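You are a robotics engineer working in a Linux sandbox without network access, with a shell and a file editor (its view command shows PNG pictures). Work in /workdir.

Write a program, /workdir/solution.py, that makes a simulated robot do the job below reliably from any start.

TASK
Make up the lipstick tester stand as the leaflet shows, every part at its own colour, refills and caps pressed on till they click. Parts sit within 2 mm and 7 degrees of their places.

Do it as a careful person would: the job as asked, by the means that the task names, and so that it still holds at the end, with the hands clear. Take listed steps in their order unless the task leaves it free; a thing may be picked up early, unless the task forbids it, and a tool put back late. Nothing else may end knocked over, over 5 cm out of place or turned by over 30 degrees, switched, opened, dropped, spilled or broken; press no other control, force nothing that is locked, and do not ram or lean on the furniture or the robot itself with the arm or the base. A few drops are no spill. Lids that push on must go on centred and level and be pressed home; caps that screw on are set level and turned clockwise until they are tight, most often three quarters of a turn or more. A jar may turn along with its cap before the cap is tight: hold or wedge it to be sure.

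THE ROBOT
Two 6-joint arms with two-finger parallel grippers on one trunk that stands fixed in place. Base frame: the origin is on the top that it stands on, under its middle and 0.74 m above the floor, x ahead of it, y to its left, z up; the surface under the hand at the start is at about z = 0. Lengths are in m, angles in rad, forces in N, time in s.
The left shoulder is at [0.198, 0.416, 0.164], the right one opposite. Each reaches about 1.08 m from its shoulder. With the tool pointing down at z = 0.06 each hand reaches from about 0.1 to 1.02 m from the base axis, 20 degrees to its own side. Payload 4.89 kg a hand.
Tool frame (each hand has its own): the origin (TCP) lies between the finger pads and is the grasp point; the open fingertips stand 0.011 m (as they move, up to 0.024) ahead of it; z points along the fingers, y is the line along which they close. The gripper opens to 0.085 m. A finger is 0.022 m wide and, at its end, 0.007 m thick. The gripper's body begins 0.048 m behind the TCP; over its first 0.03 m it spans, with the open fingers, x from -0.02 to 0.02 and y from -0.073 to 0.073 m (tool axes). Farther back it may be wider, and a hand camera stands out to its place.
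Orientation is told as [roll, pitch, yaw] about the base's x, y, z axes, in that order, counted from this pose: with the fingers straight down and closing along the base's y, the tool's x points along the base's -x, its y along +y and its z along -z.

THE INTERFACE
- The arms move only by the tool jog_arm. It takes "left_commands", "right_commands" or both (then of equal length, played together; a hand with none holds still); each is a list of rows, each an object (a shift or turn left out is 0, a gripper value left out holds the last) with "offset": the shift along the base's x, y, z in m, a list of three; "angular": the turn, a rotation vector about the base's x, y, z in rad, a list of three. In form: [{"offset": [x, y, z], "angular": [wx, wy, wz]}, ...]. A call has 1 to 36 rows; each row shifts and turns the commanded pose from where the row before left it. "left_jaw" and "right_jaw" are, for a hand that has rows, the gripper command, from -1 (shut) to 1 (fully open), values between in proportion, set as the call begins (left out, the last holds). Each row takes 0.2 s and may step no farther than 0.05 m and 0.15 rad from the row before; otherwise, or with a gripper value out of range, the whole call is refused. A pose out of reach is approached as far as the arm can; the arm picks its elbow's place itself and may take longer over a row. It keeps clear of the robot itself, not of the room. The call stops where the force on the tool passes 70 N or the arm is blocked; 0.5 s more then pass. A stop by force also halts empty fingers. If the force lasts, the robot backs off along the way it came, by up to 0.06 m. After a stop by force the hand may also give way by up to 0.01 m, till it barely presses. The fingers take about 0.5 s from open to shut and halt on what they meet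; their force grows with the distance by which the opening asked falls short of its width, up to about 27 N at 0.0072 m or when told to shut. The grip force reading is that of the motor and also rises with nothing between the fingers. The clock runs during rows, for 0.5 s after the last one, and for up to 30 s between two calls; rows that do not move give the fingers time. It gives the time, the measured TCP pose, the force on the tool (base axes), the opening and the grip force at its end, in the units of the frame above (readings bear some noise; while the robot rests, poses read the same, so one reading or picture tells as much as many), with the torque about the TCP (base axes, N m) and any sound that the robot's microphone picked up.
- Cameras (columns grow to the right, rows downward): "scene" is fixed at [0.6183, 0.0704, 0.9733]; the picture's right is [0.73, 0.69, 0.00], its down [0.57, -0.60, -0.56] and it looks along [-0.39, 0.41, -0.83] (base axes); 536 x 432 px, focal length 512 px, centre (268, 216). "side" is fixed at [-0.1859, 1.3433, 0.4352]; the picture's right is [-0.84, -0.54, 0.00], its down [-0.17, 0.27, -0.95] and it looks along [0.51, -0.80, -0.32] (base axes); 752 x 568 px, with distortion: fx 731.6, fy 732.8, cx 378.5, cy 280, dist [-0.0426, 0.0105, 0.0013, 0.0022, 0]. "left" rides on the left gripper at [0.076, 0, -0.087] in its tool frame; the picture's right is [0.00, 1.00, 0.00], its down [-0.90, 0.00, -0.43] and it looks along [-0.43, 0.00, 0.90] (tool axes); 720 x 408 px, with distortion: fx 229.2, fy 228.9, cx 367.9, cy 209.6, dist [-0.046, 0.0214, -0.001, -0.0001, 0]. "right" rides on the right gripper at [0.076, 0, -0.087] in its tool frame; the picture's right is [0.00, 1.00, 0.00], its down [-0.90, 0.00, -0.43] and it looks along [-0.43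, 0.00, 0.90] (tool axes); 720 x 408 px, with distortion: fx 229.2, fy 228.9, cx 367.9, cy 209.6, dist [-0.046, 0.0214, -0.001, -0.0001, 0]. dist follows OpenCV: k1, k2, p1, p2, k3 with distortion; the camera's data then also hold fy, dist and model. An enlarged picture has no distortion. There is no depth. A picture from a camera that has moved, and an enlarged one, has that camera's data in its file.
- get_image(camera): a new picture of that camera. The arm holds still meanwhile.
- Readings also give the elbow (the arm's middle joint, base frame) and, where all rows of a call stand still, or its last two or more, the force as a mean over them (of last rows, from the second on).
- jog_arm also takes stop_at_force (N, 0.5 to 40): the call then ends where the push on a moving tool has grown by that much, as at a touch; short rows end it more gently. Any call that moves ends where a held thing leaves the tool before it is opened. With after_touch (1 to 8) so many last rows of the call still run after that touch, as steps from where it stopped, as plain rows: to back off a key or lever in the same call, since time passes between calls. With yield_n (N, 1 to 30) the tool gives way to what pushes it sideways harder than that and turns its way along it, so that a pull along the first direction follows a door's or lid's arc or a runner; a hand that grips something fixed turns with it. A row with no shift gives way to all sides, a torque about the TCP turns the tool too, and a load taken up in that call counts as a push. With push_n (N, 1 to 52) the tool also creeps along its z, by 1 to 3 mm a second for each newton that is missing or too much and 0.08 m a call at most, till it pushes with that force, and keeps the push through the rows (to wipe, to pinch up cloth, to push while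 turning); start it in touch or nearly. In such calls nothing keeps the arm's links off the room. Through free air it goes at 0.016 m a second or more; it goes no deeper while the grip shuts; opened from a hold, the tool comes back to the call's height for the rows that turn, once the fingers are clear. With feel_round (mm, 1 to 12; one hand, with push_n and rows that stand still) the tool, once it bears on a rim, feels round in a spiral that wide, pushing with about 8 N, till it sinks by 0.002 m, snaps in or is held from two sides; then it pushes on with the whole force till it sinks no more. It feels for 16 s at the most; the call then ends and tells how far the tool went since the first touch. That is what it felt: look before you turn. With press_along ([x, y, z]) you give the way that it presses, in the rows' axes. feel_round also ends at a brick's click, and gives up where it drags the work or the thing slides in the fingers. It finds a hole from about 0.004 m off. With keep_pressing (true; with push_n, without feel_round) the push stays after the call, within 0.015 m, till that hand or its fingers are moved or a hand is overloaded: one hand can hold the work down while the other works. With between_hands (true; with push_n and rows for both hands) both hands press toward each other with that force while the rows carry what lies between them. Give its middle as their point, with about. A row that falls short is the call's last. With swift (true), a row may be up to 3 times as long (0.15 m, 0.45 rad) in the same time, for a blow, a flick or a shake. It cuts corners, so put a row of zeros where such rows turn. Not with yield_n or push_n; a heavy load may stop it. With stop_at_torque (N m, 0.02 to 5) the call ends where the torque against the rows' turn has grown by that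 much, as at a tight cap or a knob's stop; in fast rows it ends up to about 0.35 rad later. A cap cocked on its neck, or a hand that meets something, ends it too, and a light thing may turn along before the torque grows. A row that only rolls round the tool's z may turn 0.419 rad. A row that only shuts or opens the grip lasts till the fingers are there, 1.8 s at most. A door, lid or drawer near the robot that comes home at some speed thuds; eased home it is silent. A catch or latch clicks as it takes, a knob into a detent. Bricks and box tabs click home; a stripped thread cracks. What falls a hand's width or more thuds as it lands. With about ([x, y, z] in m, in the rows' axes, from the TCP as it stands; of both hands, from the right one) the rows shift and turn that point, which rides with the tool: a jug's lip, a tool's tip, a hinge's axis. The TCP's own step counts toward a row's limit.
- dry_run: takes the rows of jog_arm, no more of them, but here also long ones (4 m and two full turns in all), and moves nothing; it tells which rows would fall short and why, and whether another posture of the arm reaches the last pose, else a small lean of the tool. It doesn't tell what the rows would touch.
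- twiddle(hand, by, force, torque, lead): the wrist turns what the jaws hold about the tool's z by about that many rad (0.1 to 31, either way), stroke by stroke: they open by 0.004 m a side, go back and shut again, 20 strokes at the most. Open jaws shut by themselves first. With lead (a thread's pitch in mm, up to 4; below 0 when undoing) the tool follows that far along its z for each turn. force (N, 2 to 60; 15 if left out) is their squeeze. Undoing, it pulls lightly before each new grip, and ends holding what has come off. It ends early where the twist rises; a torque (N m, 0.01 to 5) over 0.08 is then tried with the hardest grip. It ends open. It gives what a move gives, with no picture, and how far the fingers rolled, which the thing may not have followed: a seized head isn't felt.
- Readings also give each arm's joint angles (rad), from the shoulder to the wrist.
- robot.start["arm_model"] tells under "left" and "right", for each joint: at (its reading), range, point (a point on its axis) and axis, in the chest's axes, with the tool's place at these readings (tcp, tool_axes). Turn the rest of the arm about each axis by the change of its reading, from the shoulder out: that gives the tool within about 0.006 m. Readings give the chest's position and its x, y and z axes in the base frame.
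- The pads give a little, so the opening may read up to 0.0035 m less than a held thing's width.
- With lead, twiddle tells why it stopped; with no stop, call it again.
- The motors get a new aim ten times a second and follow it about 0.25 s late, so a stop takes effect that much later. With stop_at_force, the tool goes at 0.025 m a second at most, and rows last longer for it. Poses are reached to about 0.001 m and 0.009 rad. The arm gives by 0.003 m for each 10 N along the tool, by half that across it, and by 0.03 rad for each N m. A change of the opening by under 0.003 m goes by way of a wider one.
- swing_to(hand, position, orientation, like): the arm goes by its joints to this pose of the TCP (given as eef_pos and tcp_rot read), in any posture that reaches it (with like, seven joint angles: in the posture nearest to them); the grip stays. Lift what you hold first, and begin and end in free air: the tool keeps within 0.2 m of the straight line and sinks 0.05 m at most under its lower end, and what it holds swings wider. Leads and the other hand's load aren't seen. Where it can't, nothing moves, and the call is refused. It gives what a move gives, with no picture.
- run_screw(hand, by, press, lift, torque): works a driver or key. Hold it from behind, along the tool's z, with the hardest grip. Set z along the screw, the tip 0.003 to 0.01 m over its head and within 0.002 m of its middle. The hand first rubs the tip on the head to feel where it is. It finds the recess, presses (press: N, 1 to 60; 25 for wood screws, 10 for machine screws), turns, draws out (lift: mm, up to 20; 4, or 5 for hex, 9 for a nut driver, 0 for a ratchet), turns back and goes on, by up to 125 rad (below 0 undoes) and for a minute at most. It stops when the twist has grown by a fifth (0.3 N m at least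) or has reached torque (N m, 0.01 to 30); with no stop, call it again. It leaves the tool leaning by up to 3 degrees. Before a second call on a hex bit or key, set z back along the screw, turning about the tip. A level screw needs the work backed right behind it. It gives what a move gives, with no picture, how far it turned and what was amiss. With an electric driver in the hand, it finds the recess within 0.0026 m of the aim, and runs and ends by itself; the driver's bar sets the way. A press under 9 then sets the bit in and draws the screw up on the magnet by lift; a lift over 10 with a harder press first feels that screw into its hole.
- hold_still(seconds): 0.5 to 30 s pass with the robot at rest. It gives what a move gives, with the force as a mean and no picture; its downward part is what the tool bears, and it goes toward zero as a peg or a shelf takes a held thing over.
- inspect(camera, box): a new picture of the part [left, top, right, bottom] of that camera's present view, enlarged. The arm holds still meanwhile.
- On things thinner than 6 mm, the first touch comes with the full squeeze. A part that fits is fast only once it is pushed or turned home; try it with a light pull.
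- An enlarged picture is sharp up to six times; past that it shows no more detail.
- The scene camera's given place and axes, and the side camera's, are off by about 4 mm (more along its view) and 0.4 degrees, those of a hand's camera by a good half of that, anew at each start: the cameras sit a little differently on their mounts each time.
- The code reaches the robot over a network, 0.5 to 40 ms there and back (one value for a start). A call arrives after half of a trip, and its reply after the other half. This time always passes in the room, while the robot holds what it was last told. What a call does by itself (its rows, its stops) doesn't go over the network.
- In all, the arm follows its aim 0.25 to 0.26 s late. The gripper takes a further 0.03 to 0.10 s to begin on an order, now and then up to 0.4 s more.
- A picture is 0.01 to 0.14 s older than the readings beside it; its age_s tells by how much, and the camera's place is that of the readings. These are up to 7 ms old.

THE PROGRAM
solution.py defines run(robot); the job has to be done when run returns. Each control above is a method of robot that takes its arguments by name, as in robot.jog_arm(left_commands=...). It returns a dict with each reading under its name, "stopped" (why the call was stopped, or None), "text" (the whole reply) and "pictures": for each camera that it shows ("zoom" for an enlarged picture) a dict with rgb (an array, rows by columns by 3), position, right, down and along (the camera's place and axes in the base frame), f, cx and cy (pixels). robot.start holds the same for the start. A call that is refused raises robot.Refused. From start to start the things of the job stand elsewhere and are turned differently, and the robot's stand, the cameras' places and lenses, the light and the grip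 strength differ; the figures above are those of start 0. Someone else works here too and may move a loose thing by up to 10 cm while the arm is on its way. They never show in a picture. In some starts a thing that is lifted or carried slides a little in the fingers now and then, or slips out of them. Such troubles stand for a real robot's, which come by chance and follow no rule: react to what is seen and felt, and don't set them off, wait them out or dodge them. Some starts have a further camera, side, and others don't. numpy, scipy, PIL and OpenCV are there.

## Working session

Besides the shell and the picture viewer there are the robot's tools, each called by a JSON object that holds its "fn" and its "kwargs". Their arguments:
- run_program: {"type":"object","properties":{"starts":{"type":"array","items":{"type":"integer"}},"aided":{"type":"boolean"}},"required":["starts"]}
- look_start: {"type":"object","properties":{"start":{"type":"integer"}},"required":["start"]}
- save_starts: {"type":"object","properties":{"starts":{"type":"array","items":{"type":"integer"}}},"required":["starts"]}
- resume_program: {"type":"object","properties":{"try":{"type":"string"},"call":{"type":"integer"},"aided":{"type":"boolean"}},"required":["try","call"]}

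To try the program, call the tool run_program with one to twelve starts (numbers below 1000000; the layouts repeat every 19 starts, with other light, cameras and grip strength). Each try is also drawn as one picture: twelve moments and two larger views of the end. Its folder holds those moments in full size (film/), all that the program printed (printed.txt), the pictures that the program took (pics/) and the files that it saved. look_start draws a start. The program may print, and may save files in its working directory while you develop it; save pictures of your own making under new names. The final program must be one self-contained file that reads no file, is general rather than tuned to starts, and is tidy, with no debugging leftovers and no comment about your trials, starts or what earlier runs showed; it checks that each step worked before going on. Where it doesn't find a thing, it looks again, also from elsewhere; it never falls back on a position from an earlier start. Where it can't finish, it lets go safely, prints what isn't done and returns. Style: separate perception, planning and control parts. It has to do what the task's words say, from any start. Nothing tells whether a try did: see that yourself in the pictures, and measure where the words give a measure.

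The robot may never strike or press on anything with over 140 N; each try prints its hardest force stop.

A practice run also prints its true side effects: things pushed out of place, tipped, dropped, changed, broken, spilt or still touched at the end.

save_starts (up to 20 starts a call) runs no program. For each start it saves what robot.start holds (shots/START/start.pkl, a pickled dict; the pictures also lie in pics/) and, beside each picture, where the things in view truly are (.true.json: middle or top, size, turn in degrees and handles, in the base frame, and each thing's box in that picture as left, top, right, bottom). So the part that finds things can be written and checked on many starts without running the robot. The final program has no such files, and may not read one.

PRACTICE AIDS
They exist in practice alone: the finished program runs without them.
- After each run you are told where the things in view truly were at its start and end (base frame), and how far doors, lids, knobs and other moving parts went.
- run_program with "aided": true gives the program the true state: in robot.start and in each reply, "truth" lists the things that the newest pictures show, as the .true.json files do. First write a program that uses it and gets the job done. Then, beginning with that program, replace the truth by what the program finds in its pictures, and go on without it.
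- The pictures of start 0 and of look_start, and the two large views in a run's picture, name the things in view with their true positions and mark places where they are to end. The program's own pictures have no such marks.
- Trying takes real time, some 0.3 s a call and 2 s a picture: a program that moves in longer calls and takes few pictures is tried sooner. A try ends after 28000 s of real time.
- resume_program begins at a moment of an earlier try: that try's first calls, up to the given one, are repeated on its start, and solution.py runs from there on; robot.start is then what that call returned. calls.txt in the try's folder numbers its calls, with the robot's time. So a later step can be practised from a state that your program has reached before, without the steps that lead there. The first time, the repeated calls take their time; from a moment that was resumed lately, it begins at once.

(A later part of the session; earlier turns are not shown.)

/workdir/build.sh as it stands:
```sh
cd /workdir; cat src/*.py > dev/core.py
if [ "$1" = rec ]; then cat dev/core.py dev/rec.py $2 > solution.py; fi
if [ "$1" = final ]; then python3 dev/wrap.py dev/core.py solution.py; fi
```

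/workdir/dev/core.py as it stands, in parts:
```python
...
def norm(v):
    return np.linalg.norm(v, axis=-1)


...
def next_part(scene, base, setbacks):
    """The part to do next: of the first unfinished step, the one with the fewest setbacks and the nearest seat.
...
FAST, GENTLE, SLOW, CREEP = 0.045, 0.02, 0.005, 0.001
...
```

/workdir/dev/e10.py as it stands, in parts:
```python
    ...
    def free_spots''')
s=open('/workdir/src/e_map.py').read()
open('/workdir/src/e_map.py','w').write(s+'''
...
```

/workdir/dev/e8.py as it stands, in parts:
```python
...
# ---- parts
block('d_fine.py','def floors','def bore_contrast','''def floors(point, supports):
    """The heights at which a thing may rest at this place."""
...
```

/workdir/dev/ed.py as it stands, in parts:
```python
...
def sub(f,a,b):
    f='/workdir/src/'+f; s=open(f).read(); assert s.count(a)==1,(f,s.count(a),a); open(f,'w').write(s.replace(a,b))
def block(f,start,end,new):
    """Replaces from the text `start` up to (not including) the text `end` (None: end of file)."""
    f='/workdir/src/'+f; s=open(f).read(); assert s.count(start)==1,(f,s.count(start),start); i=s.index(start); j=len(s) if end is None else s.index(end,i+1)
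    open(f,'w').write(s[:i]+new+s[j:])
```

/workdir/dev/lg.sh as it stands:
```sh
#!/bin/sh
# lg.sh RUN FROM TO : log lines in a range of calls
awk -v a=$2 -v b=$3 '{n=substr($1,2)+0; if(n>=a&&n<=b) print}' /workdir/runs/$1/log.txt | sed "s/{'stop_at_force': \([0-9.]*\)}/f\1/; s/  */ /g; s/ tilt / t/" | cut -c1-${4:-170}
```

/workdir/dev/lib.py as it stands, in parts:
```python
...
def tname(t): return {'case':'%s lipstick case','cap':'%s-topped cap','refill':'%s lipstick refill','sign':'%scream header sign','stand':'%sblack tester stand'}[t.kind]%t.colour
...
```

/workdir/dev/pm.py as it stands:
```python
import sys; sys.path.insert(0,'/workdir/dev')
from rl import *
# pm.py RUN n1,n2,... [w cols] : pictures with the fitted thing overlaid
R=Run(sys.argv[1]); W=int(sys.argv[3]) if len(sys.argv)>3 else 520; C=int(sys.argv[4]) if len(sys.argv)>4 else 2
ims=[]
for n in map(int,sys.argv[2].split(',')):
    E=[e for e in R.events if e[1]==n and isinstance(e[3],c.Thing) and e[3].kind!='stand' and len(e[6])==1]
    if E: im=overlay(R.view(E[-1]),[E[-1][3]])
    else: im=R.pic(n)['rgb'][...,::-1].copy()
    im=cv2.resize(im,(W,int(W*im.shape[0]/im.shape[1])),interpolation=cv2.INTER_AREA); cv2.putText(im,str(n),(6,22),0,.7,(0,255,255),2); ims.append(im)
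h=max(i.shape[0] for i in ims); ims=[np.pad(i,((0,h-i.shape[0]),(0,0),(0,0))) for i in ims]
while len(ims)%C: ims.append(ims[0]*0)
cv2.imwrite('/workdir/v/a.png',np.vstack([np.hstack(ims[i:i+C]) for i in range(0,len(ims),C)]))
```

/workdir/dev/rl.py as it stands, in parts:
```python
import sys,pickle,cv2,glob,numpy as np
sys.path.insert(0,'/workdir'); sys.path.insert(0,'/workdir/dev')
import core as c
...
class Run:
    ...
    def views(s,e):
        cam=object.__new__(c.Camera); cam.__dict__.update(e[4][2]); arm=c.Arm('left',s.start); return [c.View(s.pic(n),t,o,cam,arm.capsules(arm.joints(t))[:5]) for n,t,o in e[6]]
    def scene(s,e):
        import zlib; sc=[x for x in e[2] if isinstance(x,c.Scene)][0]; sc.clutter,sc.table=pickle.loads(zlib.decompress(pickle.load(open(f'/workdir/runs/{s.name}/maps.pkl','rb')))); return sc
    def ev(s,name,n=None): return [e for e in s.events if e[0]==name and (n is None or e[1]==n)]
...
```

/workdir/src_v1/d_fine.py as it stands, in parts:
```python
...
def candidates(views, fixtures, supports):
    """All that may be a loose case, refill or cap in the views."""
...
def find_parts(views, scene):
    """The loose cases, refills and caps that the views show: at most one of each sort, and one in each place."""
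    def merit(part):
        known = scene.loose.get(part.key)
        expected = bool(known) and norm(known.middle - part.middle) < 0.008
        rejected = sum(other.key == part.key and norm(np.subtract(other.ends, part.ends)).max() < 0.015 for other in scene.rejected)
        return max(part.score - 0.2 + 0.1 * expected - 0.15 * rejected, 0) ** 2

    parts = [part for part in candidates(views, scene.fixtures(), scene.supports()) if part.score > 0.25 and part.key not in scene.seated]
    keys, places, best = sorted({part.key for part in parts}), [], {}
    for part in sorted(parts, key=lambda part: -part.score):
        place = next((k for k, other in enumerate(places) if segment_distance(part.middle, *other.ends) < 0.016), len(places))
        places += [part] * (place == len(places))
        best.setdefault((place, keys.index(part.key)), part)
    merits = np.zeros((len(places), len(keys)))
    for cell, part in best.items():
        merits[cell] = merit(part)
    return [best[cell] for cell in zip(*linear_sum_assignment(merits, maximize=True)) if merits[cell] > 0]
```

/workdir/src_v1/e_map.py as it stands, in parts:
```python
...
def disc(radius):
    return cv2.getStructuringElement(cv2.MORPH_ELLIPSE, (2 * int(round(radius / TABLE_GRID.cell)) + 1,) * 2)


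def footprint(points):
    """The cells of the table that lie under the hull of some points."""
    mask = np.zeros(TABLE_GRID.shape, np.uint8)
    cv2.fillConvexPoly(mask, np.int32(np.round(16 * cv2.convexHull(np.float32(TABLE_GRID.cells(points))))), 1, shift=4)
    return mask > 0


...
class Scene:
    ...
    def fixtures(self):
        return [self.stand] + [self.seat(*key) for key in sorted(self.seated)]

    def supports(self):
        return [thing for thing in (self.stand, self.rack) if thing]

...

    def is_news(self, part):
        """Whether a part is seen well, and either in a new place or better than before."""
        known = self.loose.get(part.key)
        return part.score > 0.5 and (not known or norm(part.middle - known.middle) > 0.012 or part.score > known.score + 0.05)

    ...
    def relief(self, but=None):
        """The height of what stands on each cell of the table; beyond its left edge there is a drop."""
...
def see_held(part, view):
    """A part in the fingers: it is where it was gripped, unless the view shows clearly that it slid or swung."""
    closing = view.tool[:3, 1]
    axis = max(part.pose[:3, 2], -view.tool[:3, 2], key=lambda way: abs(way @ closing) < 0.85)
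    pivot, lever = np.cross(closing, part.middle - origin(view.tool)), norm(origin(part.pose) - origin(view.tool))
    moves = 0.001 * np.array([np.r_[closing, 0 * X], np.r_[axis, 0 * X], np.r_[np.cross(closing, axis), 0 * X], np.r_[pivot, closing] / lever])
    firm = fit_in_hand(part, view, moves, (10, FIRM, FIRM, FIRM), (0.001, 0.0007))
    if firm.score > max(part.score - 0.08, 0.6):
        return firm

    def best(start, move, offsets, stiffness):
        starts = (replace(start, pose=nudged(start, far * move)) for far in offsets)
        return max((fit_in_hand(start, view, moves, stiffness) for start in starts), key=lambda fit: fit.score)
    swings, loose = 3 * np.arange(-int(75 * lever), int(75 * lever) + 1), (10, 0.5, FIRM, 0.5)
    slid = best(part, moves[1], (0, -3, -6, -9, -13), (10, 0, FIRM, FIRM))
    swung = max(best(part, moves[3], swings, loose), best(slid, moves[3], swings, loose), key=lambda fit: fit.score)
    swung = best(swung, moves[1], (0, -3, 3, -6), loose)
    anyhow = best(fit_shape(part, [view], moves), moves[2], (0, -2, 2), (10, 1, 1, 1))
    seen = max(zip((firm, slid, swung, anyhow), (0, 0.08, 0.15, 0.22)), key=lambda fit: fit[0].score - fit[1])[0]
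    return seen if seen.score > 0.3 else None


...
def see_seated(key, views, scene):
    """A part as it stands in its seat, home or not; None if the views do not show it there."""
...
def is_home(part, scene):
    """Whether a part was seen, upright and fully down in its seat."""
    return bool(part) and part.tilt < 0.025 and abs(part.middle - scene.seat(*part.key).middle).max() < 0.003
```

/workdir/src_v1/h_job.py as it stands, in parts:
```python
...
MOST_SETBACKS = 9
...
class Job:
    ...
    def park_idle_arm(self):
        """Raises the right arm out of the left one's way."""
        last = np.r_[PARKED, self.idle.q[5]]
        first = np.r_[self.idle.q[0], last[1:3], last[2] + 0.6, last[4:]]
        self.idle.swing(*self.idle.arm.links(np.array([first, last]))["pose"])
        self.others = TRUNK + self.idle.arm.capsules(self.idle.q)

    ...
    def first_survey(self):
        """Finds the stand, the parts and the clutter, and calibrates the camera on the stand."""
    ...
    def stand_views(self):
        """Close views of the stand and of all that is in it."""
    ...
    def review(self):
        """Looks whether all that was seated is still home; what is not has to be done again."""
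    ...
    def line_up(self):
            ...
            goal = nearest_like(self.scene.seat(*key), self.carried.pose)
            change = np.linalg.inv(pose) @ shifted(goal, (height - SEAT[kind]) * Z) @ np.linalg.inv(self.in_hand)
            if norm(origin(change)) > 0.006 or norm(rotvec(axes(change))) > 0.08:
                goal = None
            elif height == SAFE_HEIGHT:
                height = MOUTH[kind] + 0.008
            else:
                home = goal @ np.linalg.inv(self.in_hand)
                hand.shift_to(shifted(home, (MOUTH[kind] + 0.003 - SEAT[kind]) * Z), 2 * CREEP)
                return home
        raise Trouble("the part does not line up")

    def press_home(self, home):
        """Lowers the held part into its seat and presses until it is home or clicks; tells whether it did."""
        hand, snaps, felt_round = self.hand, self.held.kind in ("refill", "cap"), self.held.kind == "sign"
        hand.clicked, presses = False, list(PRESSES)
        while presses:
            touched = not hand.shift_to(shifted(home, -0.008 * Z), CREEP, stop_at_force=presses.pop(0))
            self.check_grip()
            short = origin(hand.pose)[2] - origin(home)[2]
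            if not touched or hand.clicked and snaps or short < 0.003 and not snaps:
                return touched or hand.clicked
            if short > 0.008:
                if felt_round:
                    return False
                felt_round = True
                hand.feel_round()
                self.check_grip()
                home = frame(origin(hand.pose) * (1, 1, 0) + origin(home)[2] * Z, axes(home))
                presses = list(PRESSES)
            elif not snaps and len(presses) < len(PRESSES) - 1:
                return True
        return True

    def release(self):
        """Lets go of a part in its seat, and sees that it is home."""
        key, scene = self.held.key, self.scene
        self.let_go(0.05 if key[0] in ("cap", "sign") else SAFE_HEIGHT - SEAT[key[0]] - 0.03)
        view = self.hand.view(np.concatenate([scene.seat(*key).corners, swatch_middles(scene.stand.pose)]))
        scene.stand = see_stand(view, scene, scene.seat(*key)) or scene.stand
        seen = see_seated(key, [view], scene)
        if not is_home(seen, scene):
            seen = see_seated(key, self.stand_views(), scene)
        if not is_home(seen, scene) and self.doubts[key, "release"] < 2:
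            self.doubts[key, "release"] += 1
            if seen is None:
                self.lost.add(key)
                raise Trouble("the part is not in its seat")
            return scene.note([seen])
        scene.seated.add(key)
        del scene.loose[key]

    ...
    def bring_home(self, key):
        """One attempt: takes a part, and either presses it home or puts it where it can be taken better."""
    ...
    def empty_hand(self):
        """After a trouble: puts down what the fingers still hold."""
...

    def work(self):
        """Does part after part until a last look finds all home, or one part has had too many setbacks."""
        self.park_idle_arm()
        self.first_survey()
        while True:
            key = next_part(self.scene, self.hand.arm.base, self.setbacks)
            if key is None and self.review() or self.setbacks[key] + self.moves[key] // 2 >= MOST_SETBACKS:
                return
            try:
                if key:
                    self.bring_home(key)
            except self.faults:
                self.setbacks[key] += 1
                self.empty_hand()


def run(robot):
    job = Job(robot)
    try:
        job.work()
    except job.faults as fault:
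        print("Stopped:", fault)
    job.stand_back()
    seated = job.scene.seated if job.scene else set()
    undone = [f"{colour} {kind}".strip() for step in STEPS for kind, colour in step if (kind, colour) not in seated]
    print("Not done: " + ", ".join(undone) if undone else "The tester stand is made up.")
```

```bash
cd /workdir && cat > /tmp/e1.py <<'E'
import sys; sys.path.insert(0,'/workdir/dev')
from ed import *
sub('e_map.py','''    """A part in the fingers: it is where it was gripped, unless the view shows clearly that it slid or swung."""
''','''    """A part in the fingers: it is where it was gripped, unless the view shows clearly that it slid or swung.

    The sign is seen edge-on, so no view shows that of it.
    """
''')
sub('e_map.py','''    if firm.score > max(part.score - 0.08, 0.6):
''','''    if firm.score > max(part.score - 0.08, 0.6) or part.kind == "sign":
''')
sub('h_job.py','''SEAT[kind]) * Z), 2 * CREEP)
''','''SEAT[kind]) * Z), 2 * CREEP, stop_at_force=4)
''')
sub('h_job.py','if short > 0.008:','if short > 0.01:')
sub('h_job.py','''        if not is_home(seen, scene):
            seen = see_seated(key, self.stand_views(), scene)
''','''        if not is_home(seen, scene) or seen.score < 0.7:
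            seen = see_seated(key, self.stand_views(), scene)
''')
block('h_job.py','    def work(self):','\n\ndef run(robot)','''    def work(self):
        """Does part after part, with a review after each step, until all is home or a part had too many setbacks."""
        self.park_idle_arm()
        self.first_survey()
        step = "case"
        while step:
            key = next_part(self.scene, self.hand.arm.base, self.setbacks)
            if self.setbacks[key] + self.moves[key] // 2 >= MOST_SETBACKS:
                return
            try:
                if key and key[0] == step:
                    self.bring_home(key)
                elif self.review():
                    step = key and key[0]
            except self.faults:
                self.setbacks[key] += 1
                self.empty_hand()
''')
sub('e_map.py','''    def is_news(self, part):
''','''    def could_rest(self, part):
        """Whether a part stands or lies by itself, or else has something known to lean on."""
        if part.kind == "refill" or abs(np.sin(2 * part.tilt)) < 0.15:
            return True
        return self.relief(part.key)[cv2.dilate(np.uint8(footprint(part.corners)), disc(0.006)) > 0].max(initial=0) > 0

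    def is_news(self, part):
''')
sub('d_fine.py','''    parts = [part for part in candidates(views, scene.fixtures(), scene.supports()) if part.score > 0.25 and part.key not in scene.seated]
''','''    parts = [part if scene.could_rest(part) else replace(part, score=0.6 * part.score)
             for part in candidates(views, scene.fixtures(), scene.supports())]
    parts = [part for part in parts if part.score > 0.25 and part.key not in scene.seated]
''')
E
python3 /tmp/e1.py && sh build.sh && cat > dev/t14.py <<'E'
import sys; sys.path.insert(0,'/workdir/dev')
from rl import *
for a in sys.argv[1:]:
    name,n=a.split(':'); R=Run(name); e=R.ev('find_parts',int(n))[0]; V=R.views(e); sc=R.scene(e)
    def sh(p):
        T=e[5].get(tname(p)); return '%s %.2f t%.0f/%d e%.1f'%(p.name,p.score,np.degrees(p.tilt),T['tilt'],1e3*np.linalg.norm(p.middle-T['centre'])) if T else p.name
    print(a,'\n  old:','; '.join(map(sh,e[3])),'\n  new:','; '.join(map(sh,c.find_parts(V,sc))))
    if '150' in a: print('   all:','; '.join(sh(p) for p in c.candidates(V,sc.fixtures(),sc.supports()) if p.name=='purple case'))
E
OMP_NUM_THREADS=1 python3 dev/t14.py 031_start150:47 024_start112:193 026_start131:46 026_start132:87 031_start150:202
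```

```text
031_start150:47 
  old: orange cap 0.70 t0/0 e0.2; red cap 0.65 t1/0 e0.9; pink cap 0.62 t0/0 e1.3; pink case 0.47 t44/0 e189.1; purple case 0.43 t13/0 e4.5 
  new: orange cap 0.70 t0/0 e0.2; red cap 0.65 t1/0 e0.9; pink cap 0.62 t0/0 e1.3; pink case 0.47 t44/0 e189.1; purple case 0.42 t0/0 e0.3
   all: purple case 0.42 t0/0 e0.2; purple case 0.42 t0/0 e0.3; purple case 0.42 t0/0 e0.3; purple case 0.43 t13/0 e4.5; purple case 0.36 t113/0 e7.1; purple case 0.34 t1/0 e1.6
024_start112:193 
  old: pink cap 0.74 t0/0 e0.3; orange cap 0.52 t23/0 e9.7 
  new: pink cap 0.74 t0/0 e0.3; orange cap 0.31 t23/0 e9.7
026_start131:46 
  old: pink cap 0.65 t0/0 e0.5; red cap 0.59 t1/0 e1.0; orange cap 0.49 t61/0 e19.0; purple case 0.47 t0/0 e0.1; pink case 0.28 t153/0 e189.4 
  new: pink cap 0.65 t0/0 e0.5; red cap 0.59 t1/0 e1.0; purple case 0.47 t0/0 e0.1; orange case 0.34 t32/0 e227.0; pink case 0.28 t153/0 e189.4
026_start132:87 
  old: purple cap 0.72 t0/0 e0.9; pink case 0.64 t1/0 e1.4; pink cap 0.63 t0/0 e1.5 
  new: purple cap 0.72 t0/0 e0.9; pink case 0.64 t1/0 e1.4; pink cap 0.63 t0/0 e1.5
031_start150:202 
  old: purple case 0.71 t54/53 e0.5 
  new: purple case 0.71 t54/53 e0.5
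   all: purple case 0.34 t180/53 e7.0; purple case 0.32 t180/53 e6.2; purple case 0.34 t180/53 e6.9; purple case 0.40 t90/53 e2.9; purple case 0.27 t90/53 e3.5; purple case 0.38 t90/53 e1.8; purple case 0.44 t90/53 e1.2; purple case 0.27 t180/53 e9.5; purple case 0.28 t180/53 e9.0; purple case 0.26 t180/53 e9.1; purple case 0.71 t54/53 e0.8; purple case 0.71 t54/53 e0.5; purple case 0.71 t54/53 e0.8
```

```bash
cd /workdir && sh dev/lg.sh 024_start112 183 200 200; sh dev/lg.sh 026_start131 38 48 120; OMP_NUM_THREADS=1 python3 dev/pm.py 024_start112 189,191,193 400 3
```

```text
#187 329s find_parts pink cap 0.34 err (-78.2 -458.2 23.4) t63/0
#193 347s find_parts pink cap 0.74 err (0.2 0.2 0.0) t0/0; orange cap 0.52 err (9.3 -0.9 2.3) tilt 23/0
#193 347s find_parts orange refill 0.77 err (-0.4 0.2 0.5) t0/0; red refill 0.72 err (-0.0 0.8 0.5) tilt 0/0; pink cap 0.67 err (-0.6 0.3 0.0) tilt 0/0; purple cap 0.65 err (-0.1 0.2 0.0) tilt 0/0; re
#193 347s TROUBLE a part is not to be seen
#193 347s bring_home [('refill', 'pink')]
#193 347s search [('refill', 'pink')]
#40 56s see_loose purple case s0.57 d(0.8 -0.6 0.0) a(0.0 0.0 -0.8) err (0.1 -0.3 0.0) t0/0
#46 72s find_parts pink cap 0.65 err (-0.3 0.4 0.0) t0/0; red cap 0.59 err (0.0 0.0 1.0) tilt 1/0; orange cap 0.49 err (
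#46 72s transfer c0.8 lean 10 doubt 0.0 direct True
#48 81s see_loose purple case s0.57 d(0.4 -0.3 0.0) a(0.0 0.0 0.6) err (0.3 -0.2 0.0) t0/0
```

View /workdir/v/a.png

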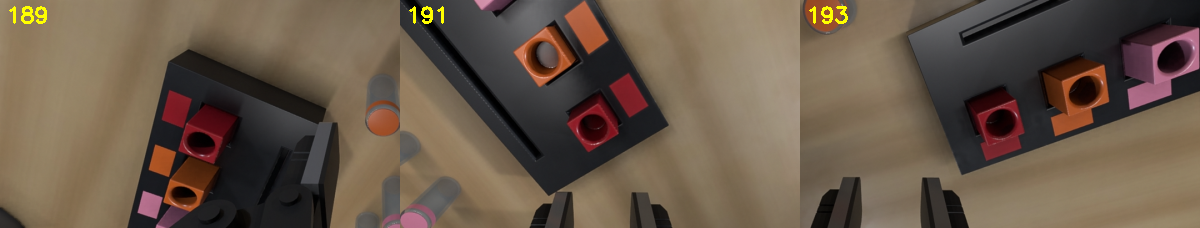

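```bash
cd /workdir && python3 dev/lint.py 2>&1 | tail -5; sh build.sh rec
```

```text
unused top ['run']
14 long lines; max 146
```

{"fn": "run_program", "kwargs": {"starts": [160,161,162,163,164,165,166,167,168,169], "aided": true}}

```text
start 160: the program ran to its end; ended at 721 s after 391 calls; force stops 0; side effects: none; picture: runs/032_start160/film.png
truly, at the start (base frame, m): black tester stand middle [0.288, 0.567, 0.013], turned -27.0 degrees; red lipstick case middle [0.159, 0.841, 0.018], turned 76.0 degrees; orange lipstick case middle [0.279, 0.739, 0.018], turned 42.0 degrees; pink lipstick case middle [0.233, 0.78, 0.018], turned 81.0 degrees; purple lipstick case middle [0.271, 0.692, 0.018], turned 46.0 degrees; cream header sign middle [0.36, 0.329, 0.055], turned -93.0 degrees; red lipstick refill middle [0.172, 0.171, 0.031], turned 55.0 degrees; red-topped cap middle [0.299, 0.817, 0.024], turned -102.0 degrees; orange lipstick refill middle [0.158, 0.266, 0.009], turned -134.0 degrees; orange-topped cap middle [0.303, 0.859, 0.024], turned -57.0 degrees; pink lipstick refill middle [0.283, 0.308, 0.039], turned -75.0 degrees; pink-topped cap middle [0.364, 0.766, 0.024], turned 161.0 degrees; purple lipstick refill middle [0.271, 0.354, 0.039], turned -75.0 degrees; purple-topped cap middle [0.376, 0.71, 0.024], turned -104.0 degrees; spray pump middle [0.355, 0.08, 0.057], turned -90.0 degrees; leaflet middle [0.639, -0.025, 0.133], turned -90.0 degrees
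truly, at the end (base frame, m): black tester stand middle [0.288, 0.567, 0.013], turned -27.0 degrees; red lipstick case middle [0.221, 0.589, 0.03], turned 153.0 degrees; orange lipstick case middle [0.262, 0.567, 0.03], turned 153.0 degrees; pink lipstick case middle [0.303, 0.547, 0.03], turned 63.0 degrees; purple lipstick case middle [0.345, 0.525, 0.03], turned 153.0 degrees; cream header sign middle [0.305, 0.599, 0.062], turned -27.0 degrees; red lipstick refill middle [0.221, 0.589, 0.059], turned -76.0 degrees; red-topped cap middle [0.221, 0.589, 0.074], turned 112.0 degrees; orange lipstick refill middle [0.262, 0.567, 0.059], turned -106.0 degrees; orange-topped cap middle [0.262, 0.567, 0.074], turned 49.0 degrees; pink lipstick refill middle [0.303, 0.547, 0.059], turned -72.0 degrees; pink-topped cap middle [0.303, 0.547, 0.074], turned 29.0 degrees; purple lipstick refill middle [0.345, 0.525, 0.059], turned -71.0 degrees; purple-topped cap middle [0.345, 0.525, 0.074], turned -131.0 degrees; refill holder middle [0.254, 0.323, 0.014], turned -75.0 degrees; slotted sign holder middle [0.359, 0.329, 0.009], turned -93.0 degrees
#84 132s TROUBLE the fingers did not close on the part
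#188 336s TROUBLE the arm did not get where it was sent
#323 594s feel_round 
The tester stand is made up.
#391 721s end cpu 77 rss 229

start 161: the program ran to its end; ended at 609 s after 352 calls; force stops 0; side effects: none; picture: runs/032_start161/film.png
truly, at the start (base frame, m): black tester stand middle [0.278, 0.521, 0.013], turned -178.0 degrees; red lipstick case middle [0.111, 0.655, 0.018], turned -138.0 degrees; orange lipstick case middle [0.443, 0.672, 0.018], turned 91.0 degrees; pink lipstick case middle [0.234, 0.724, 0.018], turned 41.0 degrees; purple lipstick case middle [0.368, 0.824, 0.018], turned -16.0 degrees; cream header sign middle [0.367, 0.316, 0.055], turned -90.0 degrees; red lipstick refill middle [0.151, 0.26, 0.031], turned -61.0 degrees; red-topped cap middle [0.288, 0.868, 0.024], turned -108.0 degrees; orange lipstick refill middle [0.243, 0.409, 0.031], turned 128.0 degrees; orange-topped cap middle [0.404, 0.87, 0.024], turned -138.0 degrees; pink lipstick refill middle [0.278, 0.253, 0.039], turned -103.0 degrees; pink-topped cap middle [0.338, 0.632, 0.024], turned 176.0 degrees; purple lipstick refill middle [0.294, 0.396, 0.031], turned -165.0 degrees; purple-topped cap middle [0.285, 0.7, 0.024], turned -151.0 degrees; spray pump middle [0.355, 0.13, 0.057], turned -90.0 degrees; pump holder middle [0.355, 0.13, 0.041], turned -90.0 degrees
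truly, at the end (base frame, m): black tester stand middle [0.278, 0.521, 0.013], turned -178.0 degrees; red lipstick case middle [0.347, 0.535, 0.03], turned -178.0 degrees; orange lipstick case middle [0.301, 0.534, 0.03], turned 92.0 degrees; pink lipstick case middle [0.254, 0.533, 0.03], turned 92.0 degrees; purple lipstick case middle [0.209, 0.531, 0.03], turned 91.0 degrees; cream header sign middle [0.279, 0.485, 0.062], turned 1.0 degrees; red lipstick refill middle [0.347, 0.535, 0.059], turned -29.0 degrees; red-topped cap middle [0.347, 0.535, 0.074], turned -122.0 degrees; orange lipstick refill middle [0.301, 0.534, 0.059], turned 144.0 degrees; orange-topped cap middle [0.301, 0.534, 0.074], turned 105.0 degrees; pink lipstick refill middle [0.254, 0.533, 0.059], turned -12.0 degrees; pink-topped cap middle [0.254, 0.533, 0.074], turned -93.0 degrees; purple lipstick refill middle [0.209, 0.531, 0.059], turned -103.0 degrees; purple-topped cap middle [0.209, 0.531, 0.074], turned 15.0 degrees; slotted sign holder middle [0.368, 0.316, 0.009], turned -90.0 degrees; leaflet middle [0.593, 0.583, 0.133], turned -91.0 degrees
#121 203s feel_round 
#279 480s feel_round 
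#301 517s feel_round 
The tester stand is made up.
#352 609s end cpu 58 rss 229

start 162: the program ran to its end; ended at 887 s after 470 calls; force stops 0; side effects: none; picture: runs/032_start162/film.png
truly, at the start (base frame, m): black tester stand middle [0.183, 0.663, 0.013], turned -57.0 degrees; red lipstick case middle [0.3, 0.822, 0.018], turned 141.0 degrees; orange lipstick case middle [0.477, 0.929, 0.018], turned -123.0 degrees; pink lipstick case middle [0.223, 0.847, 0.018], turned -56.0 degrees; purple lipstick case middle [0.185, 0.457, 0.018], turned 85.0 degrees; cream header sign middle [0.412, 0.288, 0.055], turned -87.0 degrees; red lipstick refill middle [0.257, 0.257, 0.039], turned -90.0 degrees; red-topped cap middle [0.397, 0.881, 0.024], turned -101.0 degrees; orange lipstick refill middle [0.181, 0.316, 0.009], turned 53.0 degrees; orange-topped cap middle [0.326, 0.876, 0.024], turned 56.0 degrees; pink lipstick refill middle [0.305, 0.257, 0.039], turned -90.0 degrees; pink-topped cap middle [0.359, 0.749, 0.024], turned 34.0 degrees; purple lipstick refill middle [0.312, 0.506, 0.031], turned 45.0 degrees; purple-topped cap middle [0.416, 0.607, 0.024], turned 9.0 degrees; leaflet middle [0.639, 0.025, 0.133], turned -90.0 degrees; spray pump middle [0.355, 0.13, 0.057], turned -90.0 degrees
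truly, at the end (base frame, m): black tester stand middle [0.183, 0.661, 0.013], turned -57.0 degrees; red lipstick case middle [0.136, 0.712, 0.03], turned -147.0 degrees; orange lipstick case middle [0.161, 0.675, 0.03], turned -57.0 degrees; pink lipstick case middle [0.186, 0.636, 0.03], turned -147.0 degrees; purple lipstick case middle [0.211, 0.597, 0.03], turned 123.0 degrees; cream header sign middle [0.214, 0.68, 0.062], turned -57.0 degrees; red lipstick refill middle [0.136, 0.712, 0.059], turned 96.0 degrees; red-topped cap middle [0.136, 0.712, 0.074], turned 8.0 degrees; orange lipstick refill middle [0.161, 0.675, 0.059], turned -11.0 degrees; orange-topped cap middle [0.161, 0.675, 0.074], turned 149.0 degrees; pink lipstick refill middle [0.186, 0.636, 0.059], turned 19.0 degrees; pink-topped cap middle [0.186, 0.636, 0.074], turned 111.0 degrees; purple lipstick refill middle [0.211, 0.597, 0.059], turned 93.0 degrees; purple-topped cap middle [0.211, 0.597, 0.074], turned -19.0 degrees; leaflet middle [0.576, 0.604, 0.133], turned -87.0 degrees
#48 91s TROUBLE the part is not where it was
#99 200s feel_round 
#117 231s TROUBLE the part is not in the fingers
#304 586s feel_round 
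The tester stand is made up.
#470 887s end cpu 99 rss 229

start 163: the program ran to its end; ended at 642 s after 362 calls; force stops 0; side effects: none; picture: runs/032_start163/film.png
truly, at the start (base frame, m): black tester stand middle [0.254, 0.664, 0.013], turned 109.0 degrees; red lipstick case middle [0.393, 0.678, 0.018], turned -98.0 degrees; orange lipstick case middle [0.135, 0.574, 0.018], turned -136.0 degrees; pink lipstick case middle [0.449, 0.701, 0.018], turned 105.0 degrees; purple lipstick case middle [0.302, 0.492, 0.018], turned -44.0 degrees; cream header sign middle [0.462, 0.314, 0.055], turned -87.0 degrees; red-topped cap middle [0.5, 0.873, 0.024], turned 125.0 degrees; orange lipstick refill middle [0.376, 0.52, 0.031], turned 57.0 degrees; orange-topped cap middle [0.328, 0.826, 0.024], turned -25.0 degrees; pink lipstick refill middle [0.301, 0.204, 0.031], turned 38.0 degrees; pink-topped cap middle [0.257, 0.856, 0.024], turned -74.0 degrees; purple lipstick refill middle [0.284, 0.344, 0.039], turned -90.0 degrees; purple-topped cap middle [0.373, 0.806, 0.024], turned -162.0 degrees; spray pump middle [0.355, 0.13, 0.057], turned -90.0 degrees; leaflet middle [0.639, 0.025, 0.133], turned -90.0 degrees; pump holder middle [0.355, 0.13, 0.041], turned -90.0 degrees
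truly, at the end (base frame, m): black tester stand middle [0.254, 0.664, 0.013], turned 109.0 degrees; red lipstick case middle [0.288, 0.603, 0.03], turned -71.0 degrees; orange lipstick case middle [0.273, 0.647, 0.03], turned -71.0 degrees; pink lipstick case middle [0.259, 0.69, 0.03], turned -161.0 degrees; purple lipstick case middle [0.243, 0.733, 0.03], turned -71.0 degrees; cream header sign middle [0.221, 0.652, 0.062], turned -71.0 degrees; red lipstick refill middle [0.288, 0.603, 0.059], turned 179.0 degrees; red-topped cap middle [0.288, 0.603, 0.074], turned -52.0 degrees; orange lipstick refill middle [0.273, 0.647, 0.059], turned 78.0 degrees; orange-topped cap middle [0.273, 0.647, 0.074], turned -36.0 degrees; pink lipstick refill middle [0.259, 0.69, 0.059], turned 57.0 degrees; pink-topped cap middle [0.259, 0.69, 0.074], turned -56.0 degrees; purple lipstick refill middle [0.243, 0.733, 0.059], turned 124.0 degrees; purple-topped cap middle [0.243, 0.733, 0.074], turned -157.0 degrees; leaflet middle [0.617, 0.617, 0.133], turned -90.0 degrees; refill holder middle [0.26, 0.32, 0.014], turned -90.0 degrees
#82 141s feel_round 
#294 518s feel_round 
#316 552s feel_round 
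The tester stand is made up.
#362 642s end cpu 70 rss 229

start 164: the program ran to its end; ended at 629 s after 356 calls; force stops 0; side effects: none; picture: runs/032_start164/film.png
truly, at the start (base frame, m): black tester stand middle [0.269, 0.546, 0.013], turned -108.0 degrees; red lipstick case middle [0.171, 0.704, 0.018], turned -12.0 degrees; orange lipstick case middle [0.397, 0.802, 0.018], turned -30.0 degrees; pink lipstick case middle [0.304, 0.871, 0.018], turned -71.0 degrees; purple lipstick case middle [0.106, 0.638, 0.018], turned -9.0 degrees; cream header sign middle [0.383, 0.293, 0.055], turned -80.0 degrees; red lipstick refill middle [0.09, 0.266, 0.031], turned -101.0 degrees; red-topped cap middle [0.418, 0.921, 0.024], turned 105.0 degrees; orange lipstick refill middle [0.134, 0.317, 0.031], turned -135.0 degrees; orange-topped cap middle [0.273, 0.825, 0.024], turned -6.0 degrees; pink lipstick refill middle [0.177, 0.221, 0.031], turned -90.0 degrees; pink-topped cap middle [0.387, 0.855, 0.024], turned -129.0 degrees; purple lipstick refill middle [0.335, 0.345, 0.018], turned -13.0 degrees; purple-topped cap middle [0.366, 0.722, 0.024], turned -10.0 degrees; spray pump middle [0.355, 0.13, 0.057], turned -90.0 degrees; leaflet middle [0.639, 0.025, 0.133], turned -90.0 degrees
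truly, at the end (base frame, m): black tester stand middle [0.269, 0.546, 0.013], turned -108.0 degrees; red lipstick case middle [0.279, 0.615, 0.03], turned -18.0 degrees; orange lipstick case middle [0.265, 0.571, 0.03], turned -18.0 degrees; pink lipstick case middle [0.251, 0.528, 0.03], turned -18.0 degrees; purple lipstick case middle [0.237, 0.484, 0.03], turned -108.0 degrees; cream header sign middle [0.304, 0.535, 0.062], turned -108.0 degrees; red lipstick refill middle [0.279, 0.615, 0.059], turned 15.0 degrees; red-topped cap middle [0.279, 0.615, 0.074], turned 177.0 degrees; orange lipstick refill middle [0.265, 0.571, 0.059], turned -19.0 degrees; orange-topped cap middle [0.265, 0.571, 0.074], turned 126.0 degrees; pink lipstick refill middle [0.251, 0.528, 0.059], turned -19.0 degrees; pink-topped cap middle [0.251, 0.528, 0.074], turned -132.0 degrees; purple lipstick refill middle [0.237, 0.484, 0.059], turned -132.0 degrees; purple-topped cap middle [0.237, 0.484, 0.074], turned 122.0 degrees; refill holder middle [0.256, 0.322, 0.014], turned -87.0 degrees; leaflet middle [0.597, 0.507, 0.133], turned -90.0 degrees
#93 152s feel_round 
#288 507s feel_round 
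The tester stand is made up.
#356 629s end cpu 58 rss 229

start 165: the program ran to its end; ended at 592 s after 339 calls; force stops 0; side effects: none; picture: runs/032_start165/film.png
truly, at the start (base frame, m): black tester stand middle [0.242, 0.665, 0.013], turned -90.0 degrees; red lipstick case middle [0.359, 0.595, 0.018], turned 31.0 degrees; orange lipstick case middle [0.142, 0.746, 0.018], turned 101.0 degrees; pink lipstick case middle [0.527, 0.881, 0.018], turned 11.0 degrees; purple lipstick case middle [0.426, 0.664, 0.018], turned -140.0 degrees; cream header sign middle [0.392, 0.301, 0.055], turned -89.0 degrees; red lipstick refill middle [0.334, 0.241, 0.031], turned 151.0 degrees; red-topped cap middle [0.205, 0.886, 0.024], turned 115.0 degrees; orange lipstick refill middle [0.217, 0.44, 0.031], turned 69.0 degrees; orange-topped cap middle [0.397, 0.827, 0.024], turned 140.0 degrees; pink lipstick refill middle [0.166, 0.259, 0.039], turned -122.0 degrees; pink-topped cap middle [0.345, 0.737, 0.024], turned -87.0 degrees; purple lipstick refill middle [0.192, 0.299, 0.039], turned -122.0 degrees; purple-topped cap middle [0.352, 0.865, 0.024], turned -69.0 degrees; leaflet middle [0.639, 0.025, 0.133], turned -90.0 degrees; pump holder middle [0.355, 0.13, 0.041], turned -90.0 degrees
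truly, at the end (base frame, m): black tester stand middle [0.241, 0.665, 0.013], turned -91.0 degrees; red lipstick case middle [0.229, 0.734, 0.03], turned 89.0 degrees; orange lipstick case middle [0.23, 0.688, 0.03], turned 179.0 degrees; pink lipstick case middle [0.23, 0.641, 0.03], turned -91.0 degrees; purple lipstick case middle [0.229, 0.596, 0.03], turned 89.0 degrees; cream header sign middle [0.277, 0.664, 0.062], turned -91.0 degrees; red lipstick refill middle [0.229, 0.734, 0.059], turned -104.0 degrees; red-topped cap middle [0.229, 0.734, 0.074], turned 174.0 degrees; orange lipstick refill middle [0.23, 0.688, 0.059], turned 69.0 degrees; orange-topped cap middle [0.23, 0.688, 0.074], turned -55.0 degrees; pink lipstick refill middle [0.23, 0.641, 0.059], turned -19.0 degrees; pink-topped cap middle [0.23, 0.641, 0.074], turned -117.0 degrees; purple lipstick refill middle [0.229, 0.596, 0.059], turned -63.0 degrees; purple-topped cap middle [0.229, 0.596, 0.074], turned -68.0 degrees; leaflet middle [0.576, 0.492, 0.133], turned -90.0 degrees; refill holder middle [0.158, 0.291, 0.014], turned -123.0 degrees
#53 88s feel_round 
The tester stand is made up.
#339 592s end cpu 58 rss 229

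start 166: the program ran to its end; ended at 576 s after 337 calls; force stops 0; side effects: none; picture: runs/032_start166/film.png
truly, at the start (base frame, m): black tester stand middle [0.291, 0.635, 0.013], turned -100.0 degrees; red lipstick case middle [0.506, 0.904, 0.018], turned 122.0 degrees; orange lipstick case middle [0.262, 0.492, 0.018], turned 99.0 degrees; pink lipstick case middle [0.18, 0.627, 0.018], turned -75.0 degrees; purple lipstick case middle [0.392, 0.57, 0.018], turned 47.0 degrees; cream header sign middle [0.375, 0.385, 0.055], turned -103.0 degrees; red lipstick refill middle [0.1, 0.298, 0.031], turned -107.0 degrees; red-topped cap middle [0.356, 0.929, 0.024], turned -132.0 degrees; orange lipstick refill middle [0.177, 0.405, 0.031], turned 82.0 degrees; orange-topped cap middle [0.216, 0.815, 0.024], turned -111.0 degrees; pink lipstick refill middle [0.238, 0.235, 0.031], turned 78.0 degrees; pink-topped cap middle [0.312, 0.813, 0.024], turned -115.0 degrees; purple lipstick refill middle [0.221, 0.441, 0.031], turned -78.0 degrees; purple-topped cap middle [0.401, 0.758, 0.024], turned -2.0 degrees; leaflet middle [0.639, 0.025, 0.133], turned -90.0 degrees; spray pump middle [0.355, 0.13, 0.057], turned -90.0 degrees
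truly, at the end (base frame, m): black tester stand middle [0.291, 0.635, 0.013], turned -100.0 degrees; red lipstick case middle [0.292, 0.705, 0.03], turned 170.0 degrees; orange lipstick case middle [0.283, 0.66, 0.03], turned 170.0 degrees; pink lipstick case middle [0.276, 0.614, 0.03], turned -100.0 degrees; purple lipstick case middle [0.268, 0.57, 0.03], turned -100.0 degrees; cream header sign middle [0.327, 0.629, 0.062], turned -100.0 degrees; red lipstick refill middle [0.292, 0.705, 0.059], turned 47.0 degrees; red-topped cap middle [0.292, 0.705, 0.074], turned 23.0 degrees; orange lipstick refill middle [0.283, 0.66, 0.059], turned 178.0 degrees; orange-topped cap middle [0.283, 0.66, 0.074], turned -136.0 degrees; pink lipstick refill middle [0.276, 0.614, 0.059], turned 53.0 degrees; pink-topped cap middle [0.276, 0.614, 0.074], turned -111.0 degrees; purple lipstick refill middle [0.268, 0.57, 0.059], turned -73.0 degrees; purple-topped cap middle [0.268, 0.57, 0.074], turned -27.0 degrees; leaflet middle [0.586, 0.523, 0.133], turned -74.0 degrees; slotted sign holder middle [0.376, 0.385, 0.009], turned -103.0 degrees
The tester stand is made up.
#337 576s end cpu 50 rss 229

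start 167: the program ran to its end; ended at 684 s after 376 calls; force stops 0; side effects: none; picture: runs/032_start167/film.png
truly, at the start (base frame, m): black tester stand middle [0.143, 0.691, 0.013], turned 124.0 degrees; red lipstick case middle [0.308, 0.688, 0.018], turned 147.0 degrees; orange lipstick case middle [0.121, 0.883, 0.018], turned -39.0 degrees; pink lipstick case middle [0.297, 0.884, 0.018], turned 23.0 degrees; purple lipstick case middle [0.481, 0.83, 0.018], turned -31.0 degrees; cream header sign middle [0.406, 0.317, 0.055], turned -91.0 degrees; red-topped cap middle [0.327, 0.784, 0.024], turned 177.0 degrees; orange lipstick refill middle [0.256, 0.42, 0.031], turned -104.0 degrees; orange-topped cap middle [0.219, 0.878, 0.024], turned 46.0 degrees; pink lipstick refill middle [0.265, 0.329, 0.031], turned 0.0 degrees; pink-topped cap middle [0.361, 0.687, 0.024], turned -87.0 degrees; purple lipstick refill middle [0.361, 0.433, 0.031], turned -59.0 degrees; purple-topped cap middle [0.41, 0.777, 0.024], turned 11.0 degrees; supply carton middle [0.655, -0.405, 0.055], turned -96.0 degrees; supply carton middle [0.465, -0.485, 0.045], turned -86.0 degrees; leaflet middle [0.639, 0.025, 0.133], turned -90.0 degrees
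truly, at the end (base frame, m): black tester stand middle [0.143, 0.691, 0.013], turned 124.0 degrees; red lipstick case middle [0.192, 0.641, 0.03], turned -146.0 degrees; orange lipstick case middle [0.166, 0.679, 0.03], turned -56.0 degrees; pink lipstick case middle [0.14, 0.717, 0.03], turned 34.0 degrees; purple lipstick case middle [0.115, 0.755, 0.03], turned 34.0 degrees; cream header sign middle [0.114, 0.67, 0.062], turned -56.0 degrees; red lipstick refill middle [0.192, 0.641, 0.059], turned -41.0 degrees; red-topped cap middle [0.192, 0.641, 0.074], turned 105.0 degrees; orange lipstick refill middle [0.166, 0.679, 0.059], turned 110.0 degrees; orange-topped cap middle [0.166, 0.679, 0.074], turned 95.0 degrees; pink lipstick refill middle [0.14, 0.717, 0.059], turned 109.0 degrees; pink-topped cap middle [0.14, 0.717, 0.074], turned 97.0 degrees; purple lipstick refill middle [0.115, 0.755, 0.059], turned -25.0 degrees; purple-topped cap middle [0.115, 0.755, 0.074], turned 29.0 degrees; leaflet middle [0.555, 0.522, 0.133], turned -87.0 degrees
#51 86s feel_round 
#60 98s TROUBLE the part is not where it was
#103 175s feel_round 
#290 522s feel_round 
The tester stand is made up.
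#376 684s end cpu 68 rss 224

start 168: the program ran to its end; ended at 599 s after 347 calls; force stops 0; side effects: none; picture: runs/032_start168/film.png
truly, at the start (base frame, m): black tester stand middle [0.302, 0.65, 0.013], turned -13.0 degrees; red lipstick case middle [0.138, 0.604, 0.018], turned -92.0 degrees; orange lipstick case middle [0.243, 0.806, 0.018], turned -29.0 degrees; pink lipstick case middle [0.043, 0.763, 0.018], turned -166.0 degrees; purple lipstick case middle [0.136, 0.821, 0.018], turned -148.0 degrees; cream header sign middle [0.471, 0.31, 0.055], turned -110.0 degrees; red lipstick refill middle [0.117, 0.225, 0.031], turned -16.0 degrees; red-topped cap middle [0.343, 0.844, 0.024], turned -104.0 degrees; orange lipstick refill middle [0.173, 0.316, 0.031], turned 26.0 degrees; orange-topped cap middle [0.425, 0.759, 0.024], turned -106.0 degrees; pink lipstick refill middle [0.282, 0.229, 0.031], turned 109.0 degrees; pink-topped cap middle [0.342, 0.757, 0.024], turned 80.0 degrees; purple lipstick refill middle [0.321, 0.362, 0.039], turned -26.0 degrees; purple-topped cap middle [0.448, 0.608, 0.024], turned 20.0 degrees; spray pump middle [0.355, 0.13, 0.057], turned -90.0 degrees; leaflet middle [0.639, 0.025, 0.133], turned -90.0 degrees
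truly, at the end (base frame, m): black tester stand middle [0.303, 0.65, 0.013], turned -13.0 degrees; red lipstick case middle [0.233, 0.654, 0.03], turned -103.0 degrees; orange lipstick case middle [0.277, 0.643, 0.03], turned 77.0 degrees; pink lipstick case middle [0.322, 0.632, 0.03], turned 77.0 degrees; purple lipstick case middle [0.367, 0.622, 0.03], turned 167.0 degrees; cream header sign middle [0.311, 0.685, 0.062], turned -14.0 degrees; red lipstick refill middle [0.233, 0.654, 0.059], turned 105.0 degrees; red-topped cap middle [0.233, 0.654, 0.074], turned -28.0 degrees; orange lipstick refill middle [0.277, 0.643, 0.059], turned 27.0 degrees; orange-topped cap middle [0.277, 0.643, 0.074], turned -74.0 degrees; pink lipstick refill middle [0.322, 0.632, 0.059], turned 50.0 degrees; pink-topped cap middle [0.322, 0.632, 0.074], turned -8.0 degrees; purple lipstick refill middle [0.367, 0.622, 0.059], turned -21.0 degrees; purple-topped cap middle [0.367, 0.622, 0.074], turned 6.0 degrees; leaflet middle [0.633, 0.64, 0.133], turned -89.0 degrees; refill holder middle [0.262, 0.362, 0.014], turned -92.0 degrees
#93 148s feel_round 
The tester stand is made up.
#347 599s end cpu 60 rss 229

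start 169: the program ran to its end; ended at 584 s after 340 calls; force stops 0; side effects: none; picture: runs/032_start169/film.png
truly, at the start (base frame, m): black tester stand middle [0.25, 0.615, 0.013], turned -86.0 degrees; red lipstick case middle [0.526, 0.85, 0.018], turned 145.0 degrees; orange lipstick case middle [0.438, 0.566, 0.018], turned 111.0 degrees; pink lipstick case middle [0.216, 0.759, 0.018], turned -146.0 degrees; purple lipstick case middle [0.409, 0.731, 0.018], turned 31.0 degrees; cream header sign middle [0.431, 0.219, 0.055], turned -97.0 degrees; red lipstick refill middle [0.161, 0.309, 0.031], turned 71.0 degrees; red-topped cap middle [0.415, 0.792, 0.024], turned -157.0 degrees; orange lipstick refill middle [0.187, 0.409, 0.031], turned -148.0 degrees; orange-topped cap middle [0.319, 0.752, 0.024], turned 89.0 degrees; pink lipstick refill middle [0.294, 0.203, 0.039], turned -83.0 degrees; pink-topped cap middle [0.374, 0.68, 0.024], turned 2.0 degrees; purple lipstick refill middle [0.33, 0.429, 0.031], turned -33.0 degrees; purple-topped cap middle [0.375, 0.635, 0.024], turned 159.0 degrees; spray pump middle [0.355, 0.08, 0.057], turned -90.0 degrees; leaflet middle [0.639, -0.025, 0.133], turned -90.0 degrees
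truly, at the end (base frame, m): black tester stand middle [0.25, 0.615, 0.013], turned -86.0 degrees; red lipstick case middle [0.233, 0.682, 0.03], turned -86.0 degrees; orange lipstick case middle [0.236, 0.637, 0.03], turned -86.0 degrees; pink lipstick case middle [0.239, 0.592, 0.03], turned -176.0 degrees; purple lipstick case middle [0.242, 0.545, 0.03], turned -86.0 degrees; cream header sign middle [0.286, 0.616, 0.062], turned -86.0 degrees; red lipstick refill middle [0.233, 0.682, 0.059], turned -165.0 degrees; red-topped cap middle [0.233, 0.682, 0.074], turned -64.0 degrees; orange lipstick refill middle [0.236, 0.637, 0.059], turned -54.0 degrees; orange-topped cap middle [0.236, 0.637, 0.074], turned -132.0 degrees; pink lipstick refill middle [0.239, 0.592, 0.059], turned -80.0 degrees; pink-topped cap middle [0.239, 0.592, 0.074], turned 20.0 degrees; purple lipstick refill middle [0.242, 0.545, 0.059], turned -30.0 degrees; purple-topped cap middle [0.242, 0.545, 0.074], turned 165.0 degrees; leaflet middle [0.63, 0.572, 0.133], turned -90.0 degrees; refill holder middle [0.267, 0.224, 0.014], turned -83.0 degrees
#113 180s feel_round 
The tester stand is made up.
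#340 584s end cpu 54 rss 229
```

```bash
cd /workdir; for r in 025 026 029 032; do echo $r $(cat runs/${r}_*/log.txt | grep -c ' feel_round $'); done; for f in runs/032_*/log.txt; do n=$(echo $f | cut -d/ -f2); grep -B6 -A2 ' feel_round $' $f | grep -E 'see_held|jog' | sed "s/{'stop_at_force': \([0-9.]*\)}/f\1/; s/  */ /g; s/{'push_n.*}/FEEL/; s/ d(.*) a(.*) err/ err/; s/ [0-9]*s / /" | cut -c1-95 | sed "s/^/${n: -3} /"; done | head -48
```

```text
025 20
026 19
029 16
032 17
160 #320 jog f4 (302.6 546.3 141.3) F (-0.9 0.5 -0.3) w21.0 
160 #321 see_held pink cap s0.93 err (0.4 -0.1 -0.0) tilt 0/0
160 #322 jog f4 (302.7 546.0 137.1) F (0.2 0.7 -0.7) w21.0 
160 #323 jog f5 (303.0 546.2 110.5) F (0.5 -0.2 0.6) w21.0 STOP 29 touch 
160 #324 jog FEEL (303.3 546.8 92.3) F (0.0 -1.3 1.5) w21.0 snap STOP 3 it sank and bears again, or
160 #325 jog f5 (303.3 546.7 92.3) F (-0.6 -0.4 1.2) w21.0 STOP 4 touch 
161 #118 jog f4 (349.8 537.3 75.8) F (0.5 -0.2 -1.0) w22.4 
161 #119 see_held red case s0.93 err (0.4 -0.0 -0.2) tilt 0/1
161 #120 jog f4 (349.8 537.2 71.8) F (-0.5 -1.0 0.0) w22.4 
161 #121 jog f5 (349.4 536.6 67.8) F (0.5 -0.9 0.7) w22.4 STOP 7 touch 
161 #122 jog FEEL (349.6 536.1 55.9) F (-0.9 -1.0 1.3) w22.4 STOP 3 it sank and bears again, or is 
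161 #123 jog f5 (349.6 536.1 55.9) F (0.5 0.5 0.2) w22.4 STOP 3 touch 
161 #276 jog f4 (345.6 534.6 142.1) F (-0.3 -0.9 0.1) w21.2 
161 #277 see_held red cap s0.95 err (-0.3 -0.4 0.2) tilt 0/0
161 #278 jog f4 (346.5 535.3 137.1) F (0.3 1.0 -0.4) w21.2 
161 #279 jog f5 (347.0 535.2 109.8) F (-0.6 0.3 0.0) w21.2 STOP 30 touch 
161 #280 jog FEEL (346.6 535.5 92.0) F (-0.6 -1.1 0.9) w21.2 snap STOP 3 it sank and bears again, o
161 #281 jog f5 (346.8 535.5 92.0) F (0.1 0.2 0.7) w21.2 STOP 3 touch 
161 #298 jog f4 (213.3 531.4 145.7) F (0.4 0.0 0.3) w20.4 
161 #299 see_held purple cap s0.83 err (0.2 0.5 0.3) tilt 0/0
161 #300 jog f4 (213.5 531.7 140.9) F (0.8 -0.2 -0.7) w20.4 
161 #301 jog f5 (213.4 531.4 113.6) F (0.1 -0.1 -1.0) w20.4 STOP 29 touch 
161 #302 jog FEEL (213.8 531.3 95.7) F (0.2 0.3 0.7) w20.4 snap STOP 3 it sank and bears again, or 
161 #303 jog f5 (214.1 531.5 95.7) F (0.2 -0.7 2.1) w20.4 STOP 3 touch 
162 #96 jog f4 (183.4 640.5 76.4) F (0.1 -0.4 -0.4) w22.2 
162 #97 see_held pink case s0.74 err (0.0 -1.2 0.3) tilt 0/1
162 #98 jog f4 (184.3 641.0 71.5) F (0.0 0.8 -0.3) w22.2 
162 #99 jog f5 (183.3 640.5 66.4) F (-0.4 0.0 -0.3) w22.2 STOP 8 touch 
162 #100 jog FEEL (184.2 638.1 54.9) F (-0.6 0.8 0.1) w22.2 STOP 3 it sank and bears again, or is h
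162 #101 jog f5 (184.2 638.2 54.9) F (-0.2 0.2 0.8) w22.2 STOP 3 touch 
162 #301 jog f4 (134.2 712.5 104.4) F (-0.3 0.4 0.6) w15.7 
162 #302 see_held red refill s0.72 err (0.5 -1.6 1.3) tilt 0/3
162 #303 jog f4 (134.9 711.7 99.8) F (0.3 0.0 0.0) w15.7 
162 #304 jog f5 (134.7 712.8 96.8) F (-0.6 -0.7 1.1) w15.7 STOP 6 touch 
162 #305 jog FEEL (136.3 711.7 77.6) F (-0.2 -0.1 1.1) w15.7 snap STOP 3 it sank and bears again, o
162 #306 jog f5 (136.2 711.7 77.6) F (0.5 -0.3 1.0) w15.7 STOP 3 touch 
163 #79 jog f4 (270.5 651.2 78.2) F (-0.1 -0.1 -0.2) w22.2 
163 #80 see_held orange case s0.84 err (0.4 -0.1 0.1) tilt 0/0
163 #81 jog f4 (269.8 652.0 72.8) F (-0.1 -0.2 0.0) w22.2 
163 #82 jog f5 (271.0 652.8 69.3) F (1.6 -0.4 0.3) w22.2 STOP 7 touch 
163 #83 jog FEEL (271.8 652.2 57.2) F (-0.1 -0.5 1.0) w22.2 STOP 3 it sank and bears again, or is h
163 #84 jog f5 (271.7 652.3 57.2) F (-0.3 0.3 0.9) w22.2 STOP 4 touch 
163 #291 jog f4 (258.2 689.9 141.9) F (-0.1 -0.5 -0.5) w20.3 
163 #292 see_held pink cap s0.82 err (-0.5 0.1 -0.4) tilt 0/0
163 #293 jog f4 (258.4 690.2 137.8) F (-0.6 0.0 0.6) w20.3 
163 #294 jog f5 (258.7 689.7 110.5) F (-1.0 0.7 -0.1) w20.3 STOP 30 touch 
163 #295 jog FEEL (258.1 691.0 93.0) F (-2.5 -0.7 -0.5) w20.3 snap STOP 3 it sank and bears again, 
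163 #296 jog f5 (258.3 690.8 92.8) F (-0.6 0.7 0.8) w20.3 STOP 3 touch 
```

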